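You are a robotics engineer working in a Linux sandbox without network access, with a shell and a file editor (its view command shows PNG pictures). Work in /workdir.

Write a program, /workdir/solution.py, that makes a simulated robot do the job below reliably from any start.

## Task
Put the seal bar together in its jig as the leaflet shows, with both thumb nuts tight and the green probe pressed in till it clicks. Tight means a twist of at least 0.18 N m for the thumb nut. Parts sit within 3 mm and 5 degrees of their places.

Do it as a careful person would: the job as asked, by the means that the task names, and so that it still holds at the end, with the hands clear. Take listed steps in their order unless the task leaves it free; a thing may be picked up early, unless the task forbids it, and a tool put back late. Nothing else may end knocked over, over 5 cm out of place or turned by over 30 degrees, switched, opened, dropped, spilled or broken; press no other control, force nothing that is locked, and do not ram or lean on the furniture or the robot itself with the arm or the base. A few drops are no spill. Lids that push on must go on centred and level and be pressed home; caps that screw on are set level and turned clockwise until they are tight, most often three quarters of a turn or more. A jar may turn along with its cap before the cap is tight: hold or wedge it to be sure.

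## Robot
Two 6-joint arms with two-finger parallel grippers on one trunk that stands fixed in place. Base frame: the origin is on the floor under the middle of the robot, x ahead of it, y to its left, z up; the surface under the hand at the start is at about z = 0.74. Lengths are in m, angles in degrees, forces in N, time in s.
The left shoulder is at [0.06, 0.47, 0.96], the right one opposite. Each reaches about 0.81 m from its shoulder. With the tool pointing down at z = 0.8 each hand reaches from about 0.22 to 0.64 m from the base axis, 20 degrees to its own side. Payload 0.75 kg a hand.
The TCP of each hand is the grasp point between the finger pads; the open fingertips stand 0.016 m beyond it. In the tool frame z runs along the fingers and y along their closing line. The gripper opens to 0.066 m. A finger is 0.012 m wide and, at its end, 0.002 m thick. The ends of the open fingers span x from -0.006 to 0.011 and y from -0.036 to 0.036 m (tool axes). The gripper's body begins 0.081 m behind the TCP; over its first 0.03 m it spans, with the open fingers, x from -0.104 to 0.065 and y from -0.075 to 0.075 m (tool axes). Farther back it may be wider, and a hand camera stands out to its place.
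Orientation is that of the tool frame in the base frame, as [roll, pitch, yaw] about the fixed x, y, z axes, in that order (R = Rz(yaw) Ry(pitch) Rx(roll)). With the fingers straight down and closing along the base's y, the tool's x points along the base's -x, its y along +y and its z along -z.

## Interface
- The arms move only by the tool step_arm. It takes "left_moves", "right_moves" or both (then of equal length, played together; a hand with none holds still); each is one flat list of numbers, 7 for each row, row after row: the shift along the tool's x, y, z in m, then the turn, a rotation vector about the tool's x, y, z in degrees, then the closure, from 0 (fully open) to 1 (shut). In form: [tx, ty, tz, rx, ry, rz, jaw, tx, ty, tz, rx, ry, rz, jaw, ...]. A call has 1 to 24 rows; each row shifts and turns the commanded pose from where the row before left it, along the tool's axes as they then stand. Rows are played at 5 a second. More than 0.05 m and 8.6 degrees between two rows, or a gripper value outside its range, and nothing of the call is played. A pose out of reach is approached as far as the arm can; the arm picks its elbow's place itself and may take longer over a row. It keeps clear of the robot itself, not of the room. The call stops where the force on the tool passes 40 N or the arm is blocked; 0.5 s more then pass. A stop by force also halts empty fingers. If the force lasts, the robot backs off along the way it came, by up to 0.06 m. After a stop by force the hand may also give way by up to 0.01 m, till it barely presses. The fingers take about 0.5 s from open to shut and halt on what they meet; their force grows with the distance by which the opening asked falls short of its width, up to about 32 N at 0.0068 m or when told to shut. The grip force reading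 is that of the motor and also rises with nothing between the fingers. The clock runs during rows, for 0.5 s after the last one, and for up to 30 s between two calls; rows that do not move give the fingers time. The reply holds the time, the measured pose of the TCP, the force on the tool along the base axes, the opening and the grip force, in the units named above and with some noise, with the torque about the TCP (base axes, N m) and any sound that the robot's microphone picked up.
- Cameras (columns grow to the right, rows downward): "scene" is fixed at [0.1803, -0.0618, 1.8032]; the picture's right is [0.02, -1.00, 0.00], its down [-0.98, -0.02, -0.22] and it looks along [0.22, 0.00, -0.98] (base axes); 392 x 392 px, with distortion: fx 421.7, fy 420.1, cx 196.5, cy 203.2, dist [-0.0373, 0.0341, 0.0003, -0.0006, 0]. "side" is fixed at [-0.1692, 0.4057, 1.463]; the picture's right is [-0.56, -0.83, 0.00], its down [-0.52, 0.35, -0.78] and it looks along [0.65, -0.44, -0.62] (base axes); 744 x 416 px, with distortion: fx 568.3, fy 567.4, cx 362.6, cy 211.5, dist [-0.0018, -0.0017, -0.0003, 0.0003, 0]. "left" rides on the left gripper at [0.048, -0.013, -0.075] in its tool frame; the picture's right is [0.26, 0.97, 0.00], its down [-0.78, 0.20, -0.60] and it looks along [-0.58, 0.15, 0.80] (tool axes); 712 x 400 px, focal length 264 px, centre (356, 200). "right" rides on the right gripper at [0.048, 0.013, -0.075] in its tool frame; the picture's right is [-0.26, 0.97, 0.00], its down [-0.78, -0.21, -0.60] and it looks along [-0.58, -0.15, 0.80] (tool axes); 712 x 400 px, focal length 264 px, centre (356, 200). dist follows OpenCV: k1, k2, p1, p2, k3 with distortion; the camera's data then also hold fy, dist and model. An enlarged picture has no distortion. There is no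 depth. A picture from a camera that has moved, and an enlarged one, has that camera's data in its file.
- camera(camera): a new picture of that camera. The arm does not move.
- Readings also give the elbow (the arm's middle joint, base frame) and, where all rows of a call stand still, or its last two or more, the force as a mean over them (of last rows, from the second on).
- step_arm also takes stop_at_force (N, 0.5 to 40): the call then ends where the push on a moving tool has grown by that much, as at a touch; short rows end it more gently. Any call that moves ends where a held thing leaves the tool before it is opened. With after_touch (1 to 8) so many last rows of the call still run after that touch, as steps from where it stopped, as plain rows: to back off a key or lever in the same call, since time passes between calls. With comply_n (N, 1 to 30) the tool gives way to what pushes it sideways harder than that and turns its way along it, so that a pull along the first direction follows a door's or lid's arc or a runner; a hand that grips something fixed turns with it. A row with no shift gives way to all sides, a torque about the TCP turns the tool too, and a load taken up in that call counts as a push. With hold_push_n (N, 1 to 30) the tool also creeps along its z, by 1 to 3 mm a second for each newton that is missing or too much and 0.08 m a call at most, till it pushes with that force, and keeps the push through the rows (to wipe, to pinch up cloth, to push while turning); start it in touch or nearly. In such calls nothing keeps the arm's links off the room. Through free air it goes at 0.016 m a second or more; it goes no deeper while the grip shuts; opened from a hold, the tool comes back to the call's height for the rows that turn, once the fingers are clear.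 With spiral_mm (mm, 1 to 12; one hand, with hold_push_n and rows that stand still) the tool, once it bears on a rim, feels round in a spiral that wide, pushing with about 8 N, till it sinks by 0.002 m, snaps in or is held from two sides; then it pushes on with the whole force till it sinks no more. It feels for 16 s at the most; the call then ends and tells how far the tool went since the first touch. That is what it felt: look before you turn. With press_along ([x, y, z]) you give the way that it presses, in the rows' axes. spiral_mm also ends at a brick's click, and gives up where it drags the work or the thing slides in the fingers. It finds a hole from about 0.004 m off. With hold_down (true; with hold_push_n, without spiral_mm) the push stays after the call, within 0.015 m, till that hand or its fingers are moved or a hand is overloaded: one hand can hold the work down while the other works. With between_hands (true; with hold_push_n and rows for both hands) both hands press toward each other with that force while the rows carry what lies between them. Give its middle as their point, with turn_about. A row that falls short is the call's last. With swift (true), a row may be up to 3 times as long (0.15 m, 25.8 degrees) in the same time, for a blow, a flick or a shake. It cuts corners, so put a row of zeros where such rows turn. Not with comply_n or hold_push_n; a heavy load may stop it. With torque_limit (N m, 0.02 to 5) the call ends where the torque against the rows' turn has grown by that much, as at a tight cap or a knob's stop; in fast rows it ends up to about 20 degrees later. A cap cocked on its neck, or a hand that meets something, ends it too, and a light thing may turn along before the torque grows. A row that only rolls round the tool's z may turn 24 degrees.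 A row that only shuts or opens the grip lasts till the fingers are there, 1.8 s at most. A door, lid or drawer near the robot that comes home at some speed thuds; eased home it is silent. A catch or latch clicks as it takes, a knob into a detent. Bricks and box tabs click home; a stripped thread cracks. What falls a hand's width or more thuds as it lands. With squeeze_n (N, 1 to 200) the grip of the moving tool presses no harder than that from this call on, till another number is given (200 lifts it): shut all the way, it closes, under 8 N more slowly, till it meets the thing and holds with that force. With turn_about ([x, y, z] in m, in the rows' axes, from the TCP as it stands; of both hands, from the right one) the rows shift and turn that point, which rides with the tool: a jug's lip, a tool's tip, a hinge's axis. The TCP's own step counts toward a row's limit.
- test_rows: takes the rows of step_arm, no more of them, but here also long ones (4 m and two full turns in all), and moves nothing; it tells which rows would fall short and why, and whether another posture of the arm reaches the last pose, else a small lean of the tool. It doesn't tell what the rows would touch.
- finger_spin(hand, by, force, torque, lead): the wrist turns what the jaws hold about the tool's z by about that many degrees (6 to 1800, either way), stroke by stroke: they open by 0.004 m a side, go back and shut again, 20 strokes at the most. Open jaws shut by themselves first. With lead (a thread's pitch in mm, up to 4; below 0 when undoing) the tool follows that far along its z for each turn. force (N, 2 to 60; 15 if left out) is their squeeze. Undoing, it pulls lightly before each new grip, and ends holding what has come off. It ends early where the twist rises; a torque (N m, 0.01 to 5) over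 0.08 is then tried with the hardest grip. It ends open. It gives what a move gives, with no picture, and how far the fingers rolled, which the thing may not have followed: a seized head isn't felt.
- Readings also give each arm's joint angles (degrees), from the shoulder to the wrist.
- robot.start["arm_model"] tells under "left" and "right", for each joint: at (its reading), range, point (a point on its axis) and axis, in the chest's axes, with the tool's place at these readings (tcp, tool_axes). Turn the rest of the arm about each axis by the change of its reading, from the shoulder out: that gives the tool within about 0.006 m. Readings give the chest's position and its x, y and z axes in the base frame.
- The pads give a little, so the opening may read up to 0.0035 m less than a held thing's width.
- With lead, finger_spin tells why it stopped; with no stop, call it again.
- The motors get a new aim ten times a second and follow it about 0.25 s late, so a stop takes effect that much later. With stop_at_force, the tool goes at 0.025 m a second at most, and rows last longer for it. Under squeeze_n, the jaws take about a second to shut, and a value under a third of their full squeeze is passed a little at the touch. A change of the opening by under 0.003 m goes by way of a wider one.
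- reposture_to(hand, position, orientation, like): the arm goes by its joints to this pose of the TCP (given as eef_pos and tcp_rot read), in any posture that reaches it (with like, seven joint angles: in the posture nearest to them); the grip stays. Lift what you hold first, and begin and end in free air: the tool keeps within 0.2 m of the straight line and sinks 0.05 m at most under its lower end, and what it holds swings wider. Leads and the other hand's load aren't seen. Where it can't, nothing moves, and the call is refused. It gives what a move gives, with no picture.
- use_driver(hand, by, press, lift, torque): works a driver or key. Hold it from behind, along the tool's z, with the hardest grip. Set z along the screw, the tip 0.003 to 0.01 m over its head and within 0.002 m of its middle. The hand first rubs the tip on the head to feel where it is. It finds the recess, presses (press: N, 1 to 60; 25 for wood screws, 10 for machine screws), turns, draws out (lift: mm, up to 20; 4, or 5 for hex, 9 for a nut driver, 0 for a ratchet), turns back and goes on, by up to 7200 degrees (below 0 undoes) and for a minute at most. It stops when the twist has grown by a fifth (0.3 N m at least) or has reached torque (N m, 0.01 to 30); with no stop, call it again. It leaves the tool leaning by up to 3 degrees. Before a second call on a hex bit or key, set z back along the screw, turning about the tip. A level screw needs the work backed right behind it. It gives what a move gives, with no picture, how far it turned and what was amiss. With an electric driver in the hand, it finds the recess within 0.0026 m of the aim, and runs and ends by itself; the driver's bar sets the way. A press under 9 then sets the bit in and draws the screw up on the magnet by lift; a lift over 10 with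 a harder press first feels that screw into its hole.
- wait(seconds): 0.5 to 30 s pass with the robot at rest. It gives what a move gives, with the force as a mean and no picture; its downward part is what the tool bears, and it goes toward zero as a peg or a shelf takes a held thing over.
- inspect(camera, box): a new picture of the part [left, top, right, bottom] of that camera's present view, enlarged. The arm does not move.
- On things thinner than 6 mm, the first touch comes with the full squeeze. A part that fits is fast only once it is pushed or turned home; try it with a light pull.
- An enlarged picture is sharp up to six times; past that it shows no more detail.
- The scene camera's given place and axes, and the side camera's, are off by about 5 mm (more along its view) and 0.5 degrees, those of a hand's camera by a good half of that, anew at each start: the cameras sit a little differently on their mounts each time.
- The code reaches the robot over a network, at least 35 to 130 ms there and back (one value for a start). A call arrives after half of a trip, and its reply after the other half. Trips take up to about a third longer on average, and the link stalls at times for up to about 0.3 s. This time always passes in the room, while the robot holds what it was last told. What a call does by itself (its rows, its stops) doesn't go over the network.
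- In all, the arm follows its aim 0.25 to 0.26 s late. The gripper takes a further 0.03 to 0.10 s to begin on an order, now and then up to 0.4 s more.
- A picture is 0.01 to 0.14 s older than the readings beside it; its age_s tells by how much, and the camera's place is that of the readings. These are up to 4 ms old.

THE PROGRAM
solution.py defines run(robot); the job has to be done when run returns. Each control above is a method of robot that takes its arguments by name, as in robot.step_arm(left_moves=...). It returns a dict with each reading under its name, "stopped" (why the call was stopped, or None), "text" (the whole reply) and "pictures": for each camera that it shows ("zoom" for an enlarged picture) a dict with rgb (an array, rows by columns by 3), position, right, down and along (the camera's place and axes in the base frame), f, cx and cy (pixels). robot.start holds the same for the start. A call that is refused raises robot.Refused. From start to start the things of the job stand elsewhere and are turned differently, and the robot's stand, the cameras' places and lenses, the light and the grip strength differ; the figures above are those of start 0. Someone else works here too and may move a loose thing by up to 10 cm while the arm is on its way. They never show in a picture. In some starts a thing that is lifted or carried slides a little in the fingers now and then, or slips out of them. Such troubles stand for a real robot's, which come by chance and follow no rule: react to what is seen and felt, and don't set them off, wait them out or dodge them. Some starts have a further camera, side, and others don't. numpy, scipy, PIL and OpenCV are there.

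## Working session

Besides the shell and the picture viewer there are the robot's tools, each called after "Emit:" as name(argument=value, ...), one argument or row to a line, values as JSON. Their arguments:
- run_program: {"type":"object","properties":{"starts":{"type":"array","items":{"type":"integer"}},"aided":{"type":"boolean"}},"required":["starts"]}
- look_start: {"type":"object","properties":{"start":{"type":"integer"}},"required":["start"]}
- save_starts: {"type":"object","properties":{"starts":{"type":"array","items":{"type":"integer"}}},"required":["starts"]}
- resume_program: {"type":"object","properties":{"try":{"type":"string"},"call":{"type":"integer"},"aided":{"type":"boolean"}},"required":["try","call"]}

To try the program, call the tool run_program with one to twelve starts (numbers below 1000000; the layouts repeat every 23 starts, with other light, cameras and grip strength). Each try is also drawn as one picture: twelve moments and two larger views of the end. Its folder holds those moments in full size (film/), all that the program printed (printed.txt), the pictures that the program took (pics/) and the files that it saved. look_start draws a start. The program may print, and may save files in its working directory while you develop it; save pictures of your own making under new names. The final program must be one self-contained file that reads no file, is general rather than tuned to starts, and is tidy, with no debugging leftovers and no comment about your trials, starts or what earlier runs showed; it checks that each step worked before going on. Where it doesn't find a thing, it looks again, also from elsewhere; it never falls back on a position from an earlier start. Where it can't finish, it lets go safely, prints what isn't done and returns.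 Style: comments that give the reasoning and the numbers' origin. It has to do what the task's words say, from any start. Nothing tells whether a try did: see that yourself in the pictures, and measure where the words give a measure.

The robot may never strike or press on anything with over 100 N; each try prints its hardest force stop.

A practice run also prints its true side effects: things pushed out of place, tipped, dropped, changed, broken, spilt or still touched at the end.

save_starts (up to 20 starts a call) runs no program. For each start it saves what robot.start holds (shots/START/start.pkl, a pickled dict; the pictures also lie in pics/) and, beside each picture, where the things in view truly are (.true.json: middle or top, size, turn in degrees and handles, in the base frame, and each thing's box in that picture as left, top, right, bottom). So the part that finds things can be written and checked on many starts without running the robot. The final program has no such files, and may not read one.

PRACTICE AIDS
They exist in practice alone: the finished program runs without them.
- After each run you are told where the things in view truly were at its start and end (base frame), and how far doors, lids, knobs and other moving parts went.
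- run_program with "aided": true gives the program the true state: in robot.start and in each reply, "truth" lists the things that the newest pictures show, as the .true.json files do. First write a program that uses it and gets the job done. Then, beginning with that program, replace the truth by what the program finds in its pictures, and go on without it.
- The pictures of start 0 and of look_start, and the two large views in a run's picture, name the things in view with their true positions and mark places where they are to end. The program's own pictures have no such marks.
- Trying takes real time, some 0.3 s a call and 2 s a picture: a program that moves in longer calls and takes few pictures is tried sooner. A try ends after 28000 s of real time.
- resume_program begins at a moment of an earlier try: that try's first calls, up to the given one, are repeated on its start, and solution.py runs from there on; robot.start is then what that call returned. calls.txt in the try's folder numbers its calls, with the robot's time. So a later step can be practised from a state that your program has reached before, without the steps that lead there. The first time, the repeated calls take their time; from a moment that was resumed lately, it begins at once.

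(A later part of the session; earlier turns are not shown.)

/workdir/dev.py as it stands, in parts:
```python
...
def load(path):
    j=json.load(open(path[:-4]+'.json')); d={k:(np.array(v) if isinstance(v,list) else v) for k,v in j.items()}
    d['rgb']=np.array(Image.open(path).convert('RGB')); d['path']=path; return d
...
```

```bash
cd /workdir && ls && wc -l src/* *.py
```

```text
dev.py
g1.py
g2.py
g3.py
g4.py
lib.py
mont.py
pics
runs
shots
solution.py
src
start0
v
  103 src/a_geo.py
  260 src/b_vision.py
   46 src/c_shapes.py
   66 src/k0.py
   38 src/x0.py
   18 src/x1.py
   15 src/x2.py
   28 src/x3.py
   14 dev.py
   39 g1.py
   91 g2.py
   20 g3.py
   19 g4.py
   18 lib.py
   14 mont.py
   94 solution.py
  883 total
```

```bash
cd /workdir && cat src/a_geo.py src/b_vision.py src/c_shapes.py
```

```text
import numpy as np
import cv2
from scipy.spatial import ConvexHull
from scipy.spatial.transform import Rotation

MM = 1e-3
TABLE = 0.74                                    # height of the bench top
EX, EY, EZ = np.eye(3)
rad, deg, norm = np.radians, np.degrees, np.linalg.norm


# ---------------------------------------------------------------- geometry

def unit(v):
    v = np.asarray(v, float)
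    return v / norm(v, axis=-1, keepdims=True)


def rot(axis, angle):
    """Rotation matrix about a unit axis; the angle in degrees."""
    x, y, z = axis
    k = np.array([[0, -z, y], [z, 0, -x], [-y, x, 0]])
    return np.eye(3) + np.sin(rad(angle)) * k + (1 - np.cos(rad(angle))) * k @ k


def frame(p=(0, 0, 0), R=np.eye(3)):
    T = np.eye(4)
    T[:3, :3], T[:3, 3] = R, p
    return T


def inv(T):
    return frame(-T[:3, :3].T @ T[:3, 3], T[:3, :3].T)


def apply(T, points):
    return np.asarray(points, float) @ T[:3, :3].T + T[:3, 3]


def shifted(T, d):
    return frame(T[:3, 3] + d, T[:3, :3])


def twist(x, pivot):
    """The motion that turns by the rotation vector x[3:] about pivot, then shifts by x[:3]."""
    R = Rotation.from_rotvec(x[3:]).as_matrix()
    return frame(pivot - R @ pivot + x[:3], R)


def offset(A, B):
    """Shift and rotation vector, in base axes, that lead from pose A to pose B."""
    return np.r_[B[:3, 3] - A[:3, 3], Rotation.from_matrix(B[:3, :3] @ A[:3, :3].T).as_rotvec()]


def between(A, B, t):
    return twist(offset(A, B) * t, A[:3, 3]) @ A


def heading(v):
    return deg(np.arctan2(v[1], v[0]))


def wrap(angle, period=360):
    return (angle + period / 2) % period - period / 2


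class Solid:
    """A convex body, given by its corners and kept as half-spaces."""

    def __init__(self, corners, planes=None):
        self.corners = np.asarray(corners, float)
        if planes is None:
            planes = np.unique(ConvexHull(self.corners).equations.round(7), axis=0)
        self.planes = planes

    def at(self, T):
        return Solid(apply(T, self.corners), self.planes @ inv(T))

    def distance(self, points):
        """Distance of points from the body, negative inside; too small beside an edge."""
        return (points @ self.planes[:, :3].T + self.planes[:, 3]).max(-1)

    def hides(self, eye, points, margin=-0.2 * MM):
        """Which points the body, grown by margin, hides from the eye."""
        start = self.planes[:, :3] @ eye + self.planes[:, 3] - margin
        rate = (points - eye) @ self.planes[:, :3].T
        t = -start / np.where(abs(rate) < 1e-12, 1e-12, rate)
        enter = np.where(rate < 0, t, 0).max(1)
        leave = np.where(rate >= 0, t, 1).min(1)
        return np.maximum(enter, 0) < np.minimum(leave, 1)


def box(x, y, z):
    """A box between the given limits, in mm."""
    return Solid(np.array([[a, b, c] for a in x for b in y for c in z]) * MM)


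def ring(axis, n):
    """n unit vectors round an axis."""
    u = unit(np.cross(axis, EX if abs(axis[0]) < 0.9 else EY))
    a = (np.arange(n) + 0.5) * 2 * np.pi / n
    return np.outer(np.cos(a), u) + np.outer(np.sin(a), np.cross(axis, u))


# ---------------------------------------------------------------- seeing

BLUE, BRASS, BROWN, GREEN, LIGHT, DARK, ANY = range(7)


class Shape:
    """What a rigid thing looks like: edges to measure it by, patches of colour to find
    it by, and convex bodies that hide things and must not be hit.  Built in mm."""

    def __init__(self):
        # An edge point: place, tangent, direction into its face, that face's normal, colour.
        self.edges = np.zeros((0, 13))
        self.patches = np.zeros((0, 4))         # place, colour
        self.tubes = []                         # their outline depends on the view
        self.solids = []

    def _add_edges(self, points, tangent, inward, normal, colour):
        columns = np.broadcast_arrays(points * MM, tangent, inward, normal)
        self.edges = np.vstack([self.edges, np.c_[np.hstack(columns), [colour] * len(points)]])

    def line(self, a, b, inward, normal, colour, step=3):
        a, b = np.array(a, float), np.array(b, float)
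        n = max(3, int(norm(b - a) / step))
        self._add_edges(np.linspace(a, b, n + 2)[1:-1], unit(b - a), inward, normal, colour)

    def block(self, x, y, z, colour, faces="xyz"):
        """A box with the rims of its faces across the named axes."""
        limits = (x, y, z)
        self.solids.append(box(*limits))
        for i in map("xyz".index, faces):
            for side in (0, 1):
                for j in {0, 1, 2} - {i}:
                    for end in (0, 1):
                        a = np.zeros(3)
                        a[i], a[j] = limits[i][side], limits[j][end]
                        along = np.eye(3)[3 - i - j]
                        self.line(a + along * limits[3 - i - j][0], a + along * limits[3 - i - j][1],
                                  np.eye(3)[j] * (1 - 2 * end), np.eye(3)[i] * (2 * side - 1), colour)

    def circle(self, centre, normal, radius, colour, hole=False):
        out = ring(normal, int(np.clip(5 * radius, 16, 48)))
        self._add_edges(centre + radius * out, np.cross(normal, out), out if hole else -out,
                        normal, colour)

    def tube(self, a, b, radius, colour, ends=(True, True)):
        """A cylinder, with the rims of those ends that have a sharp one."""
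        a, b = np.array(a, float), np.array(b, float)
        axis = unit(b - a)
        self.tubes.append((a * MM, b * MM, radius * MM, colour))
        self.solids.append(Solid(np.vstack([e + radius * ring(axis, 12) for e in (a, b)]) * MM))
        out = ring(axis, int(np.clip(5 * radius, 16, 48)))
        for centre, normal, sharp in zip((a, b), (-axis, axis), ends):
            if sharp:
                self.circle(centre, normal, radius, colour)
                self._add_edges(centre + radius * out, np.cross(axis, out), -normal, out, colour)

    def patch(self, xs, ys, zs, colour):
        grid = np.stack(np.meshgrid(xs, ys, zs), -1).reshape(-1, 3) * MM
        self.patches = np.vstack([self.patches, np.c_[grid, [colour] * len(grid)]])

    def plus(self, other, T):
        """This shape together with another that stands at T in its frame."""
        both, R = Shape(), T[:3, :3]
        e, p = other.edges, other.patches
        both.edges = np.vstack([self.edges, np.c_[apply(T, e[:, :3]), e[:, 3:6] @ R.T,
                                                  e[:, 6:9] @ R.T, e[:, 9:12] @ R.T, e[:, 12]]])
        both.patches = np.vstack([self.patches, np.c_[apply(T, p[:, :3]), p[:, 3]]])
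        both.tubes = self.tubes + [(apply(T, a), apply(T, b), r, c) for a, b, r, c in other.tubes]
        both.solids = self.solids + other.solids_at(T)
        return both

    def solids_at(self, T):
        return [s.at(T) for s in self.solids]

    def outline(self, eye):
        """The edge points that face the eye: place, tangent, inward direction, colour."""
        e = self.edges
        e = e[(unit(eye - e[:, :3]) * e[:, 9:12]).sum(1) > 0.12]
        found = [e[:, [0, 1, 2, 3, 4, 5, 6, 7, 8, 12]]]
        for a, b, radius, colour in self.tubes:
            axis = unit(b - a)
            across = eye - a - axis * ((eye - a) @ axis)
            sine = radius / norm(across)
            if sine < 0.9:
                n = int(np.clip(norm(b - a) / MM, 6, 40))
                for side in (-1, 1):
                    out = sine * unit(across) + side * np.sqrt(1 - sine ** 2) * np.cross(axis, unit(across))
                    points = np.linspace(a, b, n + 2)[1:-1] + radius * out
                    found.append(np.c_[points, np.tile(np.r_[axis, -out, colour], (n, 1))])
        return np.vstack(found)


def tints(rgb):
    """Logarithmic lightness, red against blue, and green against both: light of another
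    strength or cast only adds a constant to each."""
    r, g, b = np.moveaxis(np.log(cv2.GaussianBlur(rgb, (0, 0), 0.7) + 8), 2, 0)
    return np.stack([(r + g + b) / 3, r - b, g - (r + b) / 2], -1)


def bench_tint(rgb):
    t = tints(rgb.astype(np.float32)).reshape(-1, 3)
    return np.median(t[(t[:, 1] < -0.25) & (t[:, 0] > np.log(50))], axis=0)


class Shot:
    """A picture without distortion, with the pose of its camera."""

    def __init__(self, picture, pose, tint, screens=()):
        self.rgb = picture["rgb"].astype(np.float32)
        self.f = picture["f"]
        self.centre = np.array([picture["cx"], picture["cy"]]) - 0.5
        self.size = np.array(self.rgb.shape[1::-1])
        self.pose = pose
        self.screens = list(screens)            # solids in the camera's frame that hide things
        # Against the bench's blue, grey things are 0.5 redder, brass and the plate 1.3;
        # brass is 0.25 greener than the plate, and the probe 0.5.
        light, red, green = np.moveaxis(tints(self.rgb) - tint, 2, 0)
        self.colours = np.where(light > -0.1, LIGHT, DARK).astype(np.uint8)
        self.colours[(red < 0.22) & (light > -0.7)] = BLUE
        self.colours[red > 0.85] = BROWN
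        self.colours[(red > 0.8) & (green > 0.11)] = BRASS
        self.colours[(red < 0.7) & (green > 0.28)] = GREEN

    def pixels(self, points):
        """Where points show, and how far ahead of the camera they are."""
        c = apply(inv(self.pose), points)
        return self.centre + self.f * c[..., :2] / np.maximum(c[..., 2:], 1e-3), c[..., 2]

    def covers(self, uv, border=4):
        return ((uv > border) & (uv < self.size - 1 - border)).all(-1)

    def colour_at(self, uv):
        u, v = np.moveaxis(np.clip(np.rint(uv), 0, self.size - 1).astype(int), -1, 0)
        return self.colours[v, u]

    def point_at(self, uv, height):
        ray = self.pose[:3, :3] @ np.r_[(np.asarray(uv) - self.centre) / self.f, 1]
        return self.pose[:3, 3] + ray * (height - self.pose[2, 3]) / ray[2]

    def sees(self, points, solids):
        uv, depth = self.pixels(points)
        seen = self.covers(uv) & (depth > 0.02)
        for solid in solids:
            seen[seen] = ~solid.hides(self.pose[:3, 3], points[seen])
        local = apply(inv(self.pose), points)
        for solid in self.screens:
            seen[seen] = ~solid.hides(np.zeros(3), local[seen], 0.7 * MM)
        return seen

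    def edge_offsets(self, uv, normal, colour, reach):
        """How far along normal (which points into the face) the best edge lies from each
        pixel, and whether there is one with the face's colour on its inner side."""
        steps = np.arange(-reach - 2, reach + 3)
        path = uv[:, None] + steps[:, None] * normal[:, None]
        along = normal[:, None, ::-1] * [1.5, -1.5]
        profile = sum(cv2.remap(self.rgb, (path + k * along).astype(np.float32), None, cv2.INTER_LINEAR,
                                borderMode=cv2.BORDER_REPLICATE) for k in (-1, 0, 1)) / 3
        slope = norm(profile[:, 2:] - profile[:, :-2], axis=2)
        before, mid, after = slope[:, :-2], slope[:, 1:-1], slope[:, 2:]
        inner = self.colour_at(path[:, 2:-2] + 2.5 * normal[:, None])
        fits = (inner == colour[:, None]) | (colour[:, None] == ANY)
        peak = (mid > before) & (mid >= after) & (mid > 9) & fits
        score = peak * np.sqrt(mid) * np.exp(-0.5 * (steps[2:-2] / (0.6 * reach)) ** 2)
        i, k = np.arange(len(uv)), score.argmax(1)
        bend = np.minimum(before[i, k] - 2 * mid[i, k] + after[i, k], -1e-6)
        return steps[2:-2][k] + 0.5 * (before[i, k] - after[i, k]) / bend, peak[i, k]


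def spread(shift, turn):
    """Standard deviations of a pose from mm and degrees, each one number or three."""
    return np.r_[np.ones(3) * shift * MM, rad(np.ones(3) * turn)]


def match_colours(shape, T, shot, sigma, pivot, solids):
    """The pose near T at which the shape's patches lie best on their colours.  Random
    poses are drawn round the best of the last round while the picture is sharpened."""
    points = apply(T, shape.patches[:, :3])
    seen = shot.sees(points, solids + shape.solids_at(T))
    if seen.sum() < 8:
        return T
    points, colour = points[seen], shape.patches[seen, 3].astype(int)
    blur = np.clip(0.4 * norm(sigma[:3]) * shot.f / norm(points.mean(0) - shot.pose[:3, 3]), 2, 12)
    rng, mean, cov = np.random.default_rng(0), np.zeros(6), np.eye(6) * 1.5
    for turn in range(12):
        if turn % 3 == 0:
            # A dark pixel may be the robot in the way, so it counts half.
            fit = np.stack([cv2.GaussianBlur(np.where(shot.colours == c, 1, 0.4 * (shot.colours == DARK))
                                             .astype(np.float32), (0, 0), max(1, blur / 2 ** (turn / 3)))
                            for c in range(ANY)])
        x = rng.multivariate_normal(mean, cov, 600)
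        turns = Rotation.from_rotvec(x[:, 3:] * sigma[3:]).as_matrix()
        uv, _ = shot.pixels((points - pivot) @ turns.transpose(0, 2, 1) + (pivot + x[:, :3] * sigma[:3])[:, None])
        u, v = np.moveaxis(np.clip(np.rint(uv), 0, shot.size - 1).astype(int), -1, 0)
        score = 150 * np.where(shot.covers(uv, 0), fit[colour, v, u], 0.6).mean(1) - 0.5 * (x ** 2).sum(1)
        best = x[np.argsort(-score)[:60]]
        mean, cov = best.mean(0), 1.4 * np.cov(best.T)
    return twist(mean * sigma, pivot) @ T


class Fit:
    """A measured pose; share is the part of the expected edge points that were found."""

    def __init__(self, pose, found, share, cov):
        self.pose, self.found, self.share, self.cov = pose, found, share, cov


def match_edges(shape, T, prior, shots, sigma, pivot, solids, reaches):
    """Least squares on the distances between the shape's edges and the pictures', which
    are sought again within each of the reaches (mm).  The prior pose holds what the
    edges leave open."""
    found = expected = 0
    for reach in reaches:
        x = offset(frame(pivot), T @ inv(prior) @ frame(pivot))
        centre = pivot + x[:3]
        rows, misses, noises, widths, expected = [], [], [], [], 0
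        for shot in shots:
            e = shape.outline(apply(inv(T), shot.pose[:3, 3]))
            e = e[shot.sees(apply(T, e[:, :3]), solids + shape.solids_at(T))]
            if len(e) == 0:
                continue
            points = apply(T, e[:, :3])
            uv, depth = shot.pixels(points)
            tangent, inward = (shot.pixels(apply(T, e[:, :3] + 1e-4 * e[:, k:k + 3]))[0] - uv for k in (3, 6))
            normal = unit(tangent[:, ::-1] * [1, -1] + 1e-12)
            normal *= np.where((normal * inward).sum(1) < 0, -1, 1)[:, None]
            scale = shot.f / np.median(depth)
            pixels = int(np.clip(round(reach * MM * scale), 2, 30))
            miss, ok = shot.edge_offsets(uv, normal, e[:, 9].astype(int), pixels)
            slant = ((uv - shot.centre) * normal).sum(1) / shot.f
            pull = (np.c_[normal, -slant] * (shot.f / depth)[:, None]) @ shot.pose[:3, :3].T
            rows.append(np.c_[pull, np.cross(points - centre, pull)][ok])
            misses.append(miss[ok])
            noises.append(np.hypot(0.3, 0.1 * MM * shot.f / depth)[ok])
            widths.append(np.full(ok.sum(), pixels / 4))
            expected += len(e)
        if not rows:
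            return Fit(prior, 0, 0, np.diag(sigma ** 2))
        J, miss, noise, width = np.vstack(rows), *map(np.concatenate, (misses, noises, widths))
        step = np.zeros(6)
        for narrowing in (3, 2, 1, 1):
            # Neighbouring points share their errors, so four count as one.
            weight = 0.25 / noise ** 2 / (1 + ((miss - J @ step) / (narrowing * np.maximum(width, noise))) ** 2) ** 2
            information = J.T @ (J * weight[:, None]) + np.diag(sigma ** -2)
            step = np.linalg.solve(information, J.T @ (weight * miss) - x / sigma ** 2)
        T = twist(step, centre) @ T
        found = int((abs(miss - J @ step) < 2 * noise).sum())
    return Fit(T, found, found / expected, np.linalg.inv(information))


def locate(shape, T, shots, sigma, pivot=None, solids=()):
    """Measure a shape that is expected at T, give or take sigma about the pivot."""
    pivot, solids = T[:3, 3] if pivot is None else pivot, list(solids)
    starts = [(T, (3, 2, 1.5, 1, 0.7, 0.5)), (T, (1, 0.7, 0.5, 0.5))]
    if norm(sigma[:3]) > 2 * MM:
        rough = match_colours(shape, T, shots[0], sigma, pivot, solids)
        starts += [(rough, (4, 3, 2, 1.5, 1, 0.7, 0.5)), (rough, (2, 1.5, 1, 1, 0.7, 0.5))]
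    fits = [match_edges(shape, start, T, shots, sigma, pivot, solids, reaches) for start, reaches in starts]
    return max(fits, key=lambda fit: fit.found)


# ---------------------------------------------------------------- the things
# Sizes in mm, measured in enlarged pictures.

span = np.linspace
BAR_TOP, STUD_TOP, STUD_Y, GROOVE_X = 28, 67, 52, 16


def make_bar():
    """The bar in its jig.  Origin: on the bench under the middle hole; the black block is at -y."""
    s, top = Shape(), BAR_TOP
    s.block((-27, 27), (-85, 85), (8, top), BRASS)
    s.block((-29, 29), (-113, -85), (8, top), DARK)
    # The grooves interrupt the rim at which the brass meets the block.
    across_groove = (abs(s.edges[:, 1] + 85 * MM) < 1e-6) & (abs(abs(s.edges[:, 0]) - GROOVE_X * MM) < 9.5 * MM)
    s.edges = s.edges[~across_groove]
    s.circle((0, 0, top), EZ, 2.9, BRASS, hole=True)
    for side in (-1, 1):
        x = side * GROOVE_X
        for wall in (-1, 1):
            s.line((x + wall * 6.5, -85, top), (x + wall * 6.5, 77, top), wall * EX, EZ, BRASS, 6)
        s.line((x - 6, 77.2, top), (x + 6, 77.2, top), EY, EZ, BRASS, 2)
        s.tube((0, side * STUD_Y, top), (0, side * STUD_Y, STUD_TOP - 3), 2.95, ANY, (False, False))
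        s.solids += [box((-2, 2), side * STUD_Y + np.array([-2, 2]), (top, STUD_TOP))]
        s.solids += [box((side * 28, side * 40), (y - 12, y + 12), (8, 18)) for y in (-62, 62)]
    s.solids += [box((-42, 42), (-128, 100), (0, 7.5)), box((-20, 20), (-124, 96), (8, 18)),
                 box((-12, 12), (-152, 124), (0, 5))]
    s.patch(span(-24, 24, 5), span(-82, 82, 20), top, BRASS)
    s.patch(span(-26, 26, 6), span(-110, -88, 4), top, DARK)
    s.patch((-39, 39), span(-124, 96, 20), 8, LIGHT)
    s.patch(span(-38, 38, 8), (-126, 98), 8, LIGHT)
    s.patch((-48, 48), span(-124, 96, 20), 0, BLUE)
    s.patch((-38, -28, -18, 18, 28, 38), (-134, 106), 0, BLUE)
    return s


BAR = make_bar()


def fingers(gap):
    """The two fingers as wedges, in the tool's frame."""
    profile = [(-5, 16, 1), (5, 16, 1), (-19, -56, 27), (17, -38, 25), (-15, -80, 27), (15, -80, 27)]
    knuckle = [(17, -38, 25), (26, -50, 27), (27, -60, 27), (15, -66, 27), (0, -50, 27)]
    return [Solid([np.array([x, side * (gap / MM / 2 + y), z]) * MM for x, z, thick in part for y in (0, thick)])
            for side in (-1, 1) for part in (profile, knuckle)]
```

```bash
cd /workdir && cat src/k0.py src/x3.py lib.py dev.py mont.py g3.py g4.py
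```

```text
import numpy as np, pickle, time
from scipy.spatial.transform import Rotation as Rot
def Ry(a):
    c,s=np.cos(a),np.sin(a); return np.array([[c,0,s],[0,1,0],[-s,0,c]])
def Rz(a):
    c,s=np.cos(a),np.sin(a); return np.array([[c,-s,0],[s,c,0],[0,0,1]])
def Rx(a):
    c,s=np.cos(a),np.sin(a); return np.array([[1,0,0],[0,c,-s],[0,s,c]])
rad=np.radians; deg=np.degrees
def unit(v): v=np.asarray(v,float); return v/np.linalg.norm(v)
UP=np.hypot(.06,.3); OFF=np.arctan2(.06,.3)
def sh(s): return np.array([.06,-.47*s,.96])
def fk(q,s):
    A=Rz(s*q[0]); B=A@Ry(q[1]+q[2])
    R=B@Rz(s*q[3])@Ry(q[4])@Rz(s*q[5])
    return sh(s)+A@Ry(q[1])@[.06,0,.3]+B@[0,0,.3]+R@[0,0,.2],R
def ik(p,R,s):
    w=p-.2*R[:,2]-sh(s); d=np.linalg.norm(w)
    a=np.arctan2(w[1],w[0]); c=(d*d-UP**2-.09)/(2*UP*.3)
    b=np.arccos(np.clip(c,-1,1))
    q2=np.arctan2(np.hypot(w[0],w[1]),w[2])-np.arctan2(.3*np.sin(b),UP+.3*np.cos(b))-OFF
    q4=b+OFF
    M=(Rz(a)@Ry(q2+q4)).T@R
    q6=np.arccos(np.clip(M[2,2],-1,1)); q5=np.arctan2(M[1,2],M[0,2]); q7=np.arctan2(M[2,1],-M[2,0])
    return np.array([s*a,q2,q4,s*q5,q6,s*q7]),d
def lean(az,tilt,roll=0):
    "tool leaning by tilt toward azimuth az; roll 0 = camera underneath"
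    return Rz(rad(az))@Ry(rad(180-tilt))@Rz(rad(roll))
LOG=[]
class Arm:
    def __init__(s,robot,name):
        s.robot=robot; s.name=name; s.s=1 if name=='right' else -1; s.r=robot.start; s.jaw=0
        s.cp,s.cR=s.pose()
    def pose(s):
        return np.array(s.r[s.name+'_eef_pos']),Rot.from_euler('xyz',s.r[s.name+'_tcp_rot'],degrees=True).as_matrix()
    def play(s,poses,**kw):
        for i in range(0,len(poses),24):
            rows=[]
            for p,R in poses[i:i+24]:
                rows+=list(s.cR.T@(p-s.cp))+list(deg(Rot.from_matrix(s.cR.T@R).as_rotvec()))+[s.jaw]
                s.cp,s.cR=p,R
            s.r=s.robot.step_arm(**{s.name+'_moves':[float(x) for x in rows]},**kw)
            LOG.append((s.name,s.cp,s.cR,s.r))
            if s.r['stopped'] or 'short' in s.r['text']: print('STOP',s.r['stopped'],[l for l in s.r['text'].split('\n') if 'short' in l])
            if s.r['stopped']: break
        return s.r
    def goq(s,q1,step=.03,still=1):
        q0,_=ik(s.cp,s.cR,s.s)
        n=2
        while True:
            P=[fk(q0+(q1-q0)*t,s.s) for t in np.linspace(0,1,n)]
            if all(np.linalg.norm(a[0]-b[0])<step and Rot.from_matrix(a[1].T@b[1]).magnitude()<rad(7) for a,b in zip(P,P[1:])): break
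            n+=1
        return s.play(P[1:]+[P[-1]]*still)
    def go(s,p,R,step=.03,still=1,**kw):
        p=np.array(p,float); rv=Rot.from_matrix(s.cR.T@R).as_rotvec()
        n=int(max(np.linalg.norm(p-s.cp)/step,deg(np.linalg.norm(rv))/7))+1
        P=[(s.cp+(p-s.cp)*t,s.cR@Rot.from_rotvec(rv*t).as_matrix()) for t in np.linspace(0,1,n+1)[1:]]
        return s.play(P+[P[-1]]*still,**kw)
def zoom_at(robot,cam,pic,X,scale):
    "enlarge round the world point X; pic is a current plain picture of that camera"
    d=np.array(X)-pic['position']; z=d@pic['along']
    u=pic['cx']+pic['f']*(d@pic['right'])/z; v=pic['cy']+pic['f']*(d@pic['down'])/z
    h,w=pic['rgb'].shape[:2]; a,b=w/scale/2,h/scale/2
    u=np.clip(u,a,w-a); v=np.clip(v,b,h-b)
    return robot.inspect(camera=cam,box=[float(u-a),float(v-b),float(u+a),float(v+b)])['pictures']['zoom']
def run(robot):
    L=Arm(robot,'left'); R=Arm(robot,'right')
    b=[t for t in robot.start['truth'] if t['name']=='seal bar'][0]['centre']
    bar=np.array([b[0],b[1],.77])
    park=lambda A:A.goq(ik(np.array([.33,-.42*A.s,1.0]),lean(0,0),A.s)[0])
    rng=np.random.default_rng(1)
    park(L);park(R)
    pic=robot.camera(camera='scene')['pictures']['scene']; zoom_at(robot,'scene',pic,bar,4)
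    for A in(L,R):
        az0=deg(np.arctan2(*(bar-sh(A.s))[1::-1])); C=[]
        while len(C)<14:
            Rm=lean(az0+rng.uniform(-60,60),rng.uniform(0,60),rng.uniform(-170,170))
            dist=rng.uniform(.17,.3) if len(C)<10 else rng.uniform(.3,.45)
            p=bar-Rm@(unit([-.3+rng.uniform(-.15,.15),-.1*A.s+rng.uniform(-.3,.3),.95])*dist+[.048,.013*A.s,-.075])
            q,d=ik(p,Rm,A.s)
            low=min((p+Rm@[x,y,z])[2] for x in(-.11,.07) for y in(-.075,.075) for z in(-.08,-.12))
            if d<.59 and d>.25 and p[2]>.875 and low>.87 and abs(q[3])<rad(100) and rad(15)<q[4]<rad(115) and abs(q[5])<rad(170) and .25<p[0]<b[0]+.02: C.append(q)
        C.sort(key=lambda q:q[5])
        for q in C:
            A.go(A.cp+[0,0,.03],A.cR,still=0) if A.cp[2]<.92 and ik(A.cp+[0,0,.03],A.cR,A.s)[1]<.6 else 0
            A.goq(q,still=3); robot.camera(camera=A.name); robot.inspect(camera=A.name,box=[178,0,534,200])
        A.go(A.cp+[-.03,0,.05],A.cR); park(A)
        for j in(1,.75,.5,.25,0):
            A.jaw=j; A.play([(A.cp,A.cR)]*4); robot.camera(camera=A.name); robot.inspect(camera=A.name,box=[237,90,475,224]); print(A.name,j,A.r[A.name+'_finger_gap'])
    for roll in(0,90,170):
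        R.goq(ik(np.array([.5,-.2,.98]),lean(35,90,roll),1)[0]+[0,0,0,0,0,0] if roll==0 else np.r_[ik(R.cp,R.cR,1)[0][:5],rad(roll)],still=3)
        zoom_at(robot,'scene',pic,R.cp-R.cR[:,2]*.08,3)
    pickle.dump(LOG,open('log.pkl','wb'))
from dev import *
for f in ('a_geo','b_vision','c_shapes'): exec(open(f'/workdir/src/{f}.py').read())
def campose(p): return frame(p['position'],M(p).T)
def overlay(shot,items,solids=(),im=None,col=(255,0,0)):
    im=shot.rgb.astype(np.uint8).copy() if im is None else im
    for shape,T in items:
        e=shape.outline(apply(inv(T),shot.pose[:3,3])); P=apply(T,e[:,:3]); P=P[shot.sees(P,list(solids)+shape.solids_at(T))]
        for u in shot.pixels(P)[0]: cv2.circle(im,tuple(np.round(u*16).astype(int)),13,col,-1,cv2.LINE_AA,4)
    return im
def wire(shot,solids,im=None,col=(0,255,0)):
    im=shot.rgb.astype(np.uint8).copy() if im is None else im
    for s in solids:
        uv,z=shot.pixels(s.corners)
        if (z>.005).all(): cv2.polylines(im,[cv2.convexHull(np.clip(uv,-5000,5000).round().astype(np.int32))],True,col,1,cv2.LINE_AA)
    return im
def mount(s):
    R=np.array([[-.2542*s,.9672,0],[-.7766,-.2032*s,-.5963],[-.5764,-.1527*s,.8028]]);u,_,vt=np.linalg.svd(R)
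    return frame([.0489-.0035,.0121*s,-.0744],(u@vt).T)
import json,numpy as np,cv2,glob,os,pickle
from PIL import Image
from scipy.spatial.transform import Rotation as Rot
from mont import mont
np.set_printoptions(suppress=True,linewidth=200,precision=4)
def load(path):
    j=json.load(open(path[:-4]+'.json')); d={k:(np.array(v) if isinstance(v,list) else v) for k,v in j.items()}
    d['rgb']=np.array(Image.open(path).convert('RGB')); d['path']=path; return d
def M(p): 
    u,_,vt=np.linalg.svd(np.array([p['right'],p['down'],p['along']])); return u@vt
def back(p,u,v,z):
    d=M(p).T@[(u+.5-p['cx'])/p['f'],(v+.5-p['cy'])/p['f'],1]
    return p['position']+d*(z-p['position'][2])/d[2]
def last(): return sorted(glob.glob('runs/*'))[-1]
import sys
from PIL import Image,ImageDraw
import os
def mont(files,out,cols=2,scale=1.0):
    ims=[Image.open(f).convert('RGB') if isinstance(f,str) else Image.fromarray(f) for f in files]
    ims=[i.resize((int(i.width*scale),int(i.height*scale)),Image.LANCZOS) if scale!=1 else i for i in ims]
    w=max(i.width for i in ims);h=max(i.height for i in ims)
    M=Image.new('RGB',(w*cols,h*((len(ims)+cols-1)//cols)))
    for k,(i,f) in enumerate(zip(ims,files)):
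        if isinstance(f,str): ImageDraw.Draw(i).text((3,3),os.path.basename(f),fill='red')
        M.paste(i,((k%cols)*w,(k//cols)*h))
    M.save(out)
if __name__=='__main__':
    mont(sys.argv[4:],sys.argv[1],int(sys.argv[2]),float(sys.argv[3]))
from lib import *
import sys,time
out=[]
for st,(bx,by) in {0:(.525,-.05),11:(.525,0),16:(.475,.05)}.items():
    d=f'runs/006_start{st}/pics/'; B=frame([bx,by+.014,.74]); ims=[]
    for name,s in(('left',-1),('right',1)):
        fs=sorted(glob.glob(d+f'*_{name}.png')); tint=bench_tint(load(fs[0])['rgb']); E=np.eye(3)
        for f in fs[1:15]:
            n=int(os.path.basename(f)[:3]); p=load(f); al=sorted(glob.glob(d+'*.png')); z=load(al[al.index(f)+1])
            scr=[x.at(inv(mount(s))) for x in fingers(.066)]
            C=campose(p); tool=C@inv(mount(s)); C0=frame(tool[:3,3],E@tool[:3,:3])@mount(s)
            shots=[Shot(q,C0,tint,scr) for q in(p,z)]
            t=time.time(); fit=locate(BAR,B,shots,spread(8,4),tool[:3,3])
            Ct=B@inv(fit.pose)@C0; true=Ct@inv(mount(s)); o=offset(tool,true)
            print(st,name,n,fit.found,round(fit.share,2),(o[:3]*1000).round(1),deg(o[3:]).round(2),(np.sqrt(np.diag(fit.cov))*[1e3,1e3,1e3,57,57,57]).round(2),round(time.time()-t,1))
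            if fit.share>.5: E=true[:3,:3]@tool[:3,:3].T
            out.append((st,s,tool,true,fit.share,fit.cov,f))
            ims.append(overlay(shots[0],[(BAR,fit.pose)]))
    mont(ims[:9],f'v/a{st}.png',3,.7)
pickle.dump(out,open('v/arm.pkl','wb'))
from lib import *
from scipy.optimize import least_squares
K={};exec(open('src/k0.py').read(),K);fk,ik=K['fk'],K['ik']
D=pickle.load(open('v/arm.pkl','rb'))
for st in(0,11,16):
  for s in(-1,1):
    S=[(ik(a[:3,3]-a[:3,0]*.0035+a[:3,2]*.0005,a[:3,:3],s)[0],a,b) for t,ss,a,b,sh,c,f in D if t==st and ss==s and sh>.6]
    for mode in('q','q+base','q+base+rot'):
        def f(x,prior=True):
            o=[]
            for q,a,b in S:
                T0=frame(*fk(q,s)); T=frame(*fk(q+x[:6],s))@inv(T0)@a
                T=T@twist(x[6:12],np.zeros(3))
                if 'base' in mode: T=shifted(T,x[12:15])
                if 'rot' in mode: T=twist(np.r_[0,0,0,x[15:18]],T[:3,3])@T
                o.append(offset(T,b)/spread(1,.3))
            return np.r_[np.concatenate(o),x/np.r_[[.1]*6,spread(3,.3),[.02]*3,[.1]*3]] if prior else np.array(o)
        r=least_squares(f,np.zeros(18),loss='soft_l1')
        x=r.x; print(st,s,len(S),mode,'rms',(np.median(abs(f(x,False)),0)*1.48*[1,1,1,.3,.3,.3]).round(2),'dq',deg(x[:6]).round(1),'cam',(x[6:9]*1e3).round(1),'base',(x[12:15]*1e3).round(0),deg(x[15:]).round(1))
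```

View /workdir/start0/pics/000_side.png

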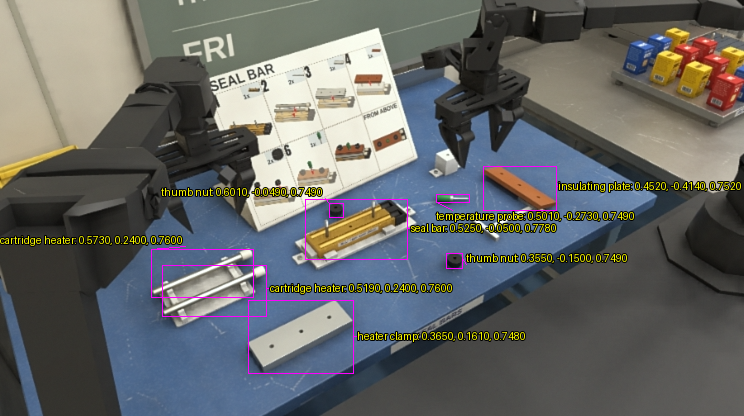

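```bash
cd /workdir && ls runs runs/004_start16/pics v | head -150; cat shots/0/pics/*scene.true.json | head -120
```

```text
runs:
002_start0
003_start0
004_start16
005_start16
006_start0
006_start11
006_start16

runs/004_start16/pics:
000_left.json
000_left.png
000_right.json
000_right.png
000_scene.json
000_scene.png
000_side.json
000_side.png
004_left.json
004_left.png
005_zoom.json
005_zoom.png
007_left.json
007_left.png
008_zoom.json
008_zoom.png
011_left.json
011_left.png
012_zoom.json
012_zoom.png
014_left.json
014_left.png
015_zoom.json
015_zoom.png
018_left.json
018_left.png
019_zoom.json
019_zoom.png
021_left.json
021_left.png
022_zoom.json
022_zoom.png
025_left.json
025_left.png
026_zoom.json
026_zoom.png
028_left.json
028_left.png
029_zoom.json
029_zoom.png
032_left.json
032_left.png
033_zoom.json
033_zoom.png
035_left.json
035_left.png
036_zoom.json
036_zoom.png
038_left.json
038_left.png
039_zoom.json
039_zoom.png
043_scene.json
043_scene.png
044_zoom.json
044_zoom.png
045_zoom.json
045_zoom.png
046_zoom.json
046_zoom.png
047_zoom.json
047_zoom.png
048_zoom.json
048_zoom.png
049_zoom.json
049_zoom.png
050_zoom.json
050_zoom.png
051_side.json
051_side.png
052_zoom.json
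052_zoom.png
053_zoom.json
053_zoom.png
054_zoom.json
054_zoom.png
055_zoom.json
055_zoom.png
056_zoom.json
056_zoom.png
057_zoom.json
057_zoom.png
058_zoom.json
058_zoom.png

v:
a.png
a0.png
a11.png
a16.png
arm.pkl
b.png
leaf.png
poses.pkl
scenes0.png
scenes1.png
side.png
{"time_s": 0.0, "things": [{"name": "cartridge heater", "centre": [0.519, 0.24, 0.76], "size": [0.182, 0.017, 0.017], "yaw": -90.0, "tilt": 11, "foot_top_z": [0.75, 0.77], "box": [51, 159, 121, 165]}, {"name": "cartridge heater", "centre": [0.573, 0.24, 0.76], "size": [0.182, 0.017, 0.017], "yaw": -90.0, "tilt": 11, "foot_top_z": [0.75, 0.77], "box": [52, 138, 122, 146]}, {"name": "heater clamp", "centre": [0.365, 0.161, 0.748], "size": [0.16, 0.054, 0.016], "yaw": 90.0, "tilt": 0, "foot_top_z": [0.74, 0.756], "box": [80, 210, 146, 233]}, {"name": "insulating plate", "centre": [0.452, -0.414, 0.752], "size": [0.16, 0.054, 0.01], "yaw": 1.0, "tilt": 15, "foot_top_z": [0.74, 0.763], "box": [326, 161, 351, 223]}, {"name": "thumb nut", "centre": [0.601, -0.049, 0.749], "size": [0.028, 0.028, 0.019], "yaw": 179.0, "tilt": 0, "foot_top_z": [0.74, 0.759], "box": [193, 129, 203, 141]}, {"name": "thumb nut", "centre": [0.355, -0.15, 0.749], "size": [0.028, 0.028, 0.019], "yaw": 122.0, "tilt": 0, "foot_top_z": [0.74, 0.759], "box": [230, 227, 237, 233]}, {"name": "temperature probe", "centre": [0.501, -0.273, 0.749], "size": [0.018, 0.018, 0.066], "yaw": 144.0, "tilt": 90, "foot_top_z": [0.74, 0.758], "box": [272, 164, 294, 181]}, {"name": "seal bar", "centre": [0.525, -0.05, 0.778], "size": [0.198, 0.058, 0.059], "yaw": -90.0, "tilt": 0, "foot_top_z": [0.748, 0.807], "box": [158, 149, 235, 174]}]}
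```

```bash
cd /workdir && python3 mont.py v/a.png 2 1 runs/004_start16/pics/05[2-8]_zoom.png && python3 mont.py v/b.png 4 1 runs/004_start16/pics/04[3-9]*.png runs/004_start16/pics/050*.png; python3 -c "
import json
for t in json.load(open('/workdir/shots/16/pics/'+[f for f in __import__('os').listdir('/workdir/shots/16/pics') if 'scene.true' in f][0]))['things']: print(t)"
```

```text
{'name': 'cartridge heater', 'centre': [0.469, 0.34, 0.76], 'size': [0.182, 0.017, 0.017], 'yaw': -90.0, 'tilt': 11, 'foot_top_z': [0.75, 0.77], 'box': [217, 91, 230, 140]}
{'name': 'cartridge heater', 'centre': [0.523, 0.34, 0.76], 'size': [0.182, 0.017, 0.017], 'yaw': -90.0, 'tilt': 11, 'foot_top_z': [0.75, 0.77], 'box': [233, 93, 245, 144]}
{'name': 'heater clamp', 'centre': [0.363, 0.286, 0.748], 'size': [0.16, 0.054, 0.016], 'yaw': -100.0, 'tilt': 0, 'foot_top_z': [0.74, 0.756], 'box': [175, 102, 207, 149]}
{'name': 'insulating plate', 'centre': [0.594, -0.333, 0.745], 'size': [0.16, 0.054, 0.01], 'yaw': -141.0, 'tilt': 0, 'foot_top_z': [0.74, 0.75], 'box': [199, 301, 251, 341]}
{'name': 'thumb nut', 'centre': [0.369, -0.054, 0.749], 'size': [0.028, 0.028, 0.019], 'yaw': 130.0, 'tilt': 0, 'foot_top_z': [0.74, 0.759], 'box': [169, 217, 177, 225]}
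{'name': 'thumb nut', 'centre': [0.552, -0.191, 0.749], 'size': [0.028, 0.028, 0.019], 'yaw': -13.0, 'tilt': 0, 'foot_top_z': [0.74, 0.759], 'box': [216, 269, 224, 277]}
{'name': 'temperature probe', 'centre': [0.512, -0.133, 0.749], 'size': [0.018, 0.018, 0.066], 'yaw': 73.0, 'tilt': 90, 'foot_top_z': [0.74, 0.758], 'box': [202, 248, 221, 260]}
{'name': 'seal bar', 'centre': [0.475, 0.05, 0.778], 'size': [0.198, 0.058, 0.059], 'yaw': -90.0, 'tilt': 0, 'foot_top_z': [0.748, 0.807], 'box': [196, 165, 224, 227]}
{'name': 'leaflet', 'centre': [0.754, 0.082, 0.873], 'size': [0.42, 0.193, 0.265], 'yaw': -101.0, 'tilt': 0, 'foot_top_z': [0.74, 1.005], 'box': [245, 122, 364, 273]}
{'name': 'parts bin', 'centre': [0.775, 0.51, 0.802], 'size': [0.15, 0.235, 0.125], 'yaw': -87.0, 'tilt': 0, 'foot_top_z': [0.74, 0.865], 'handles': [[0.66, 0.504, 0.805]], 'box': [282, 45, 366, 112]}
```

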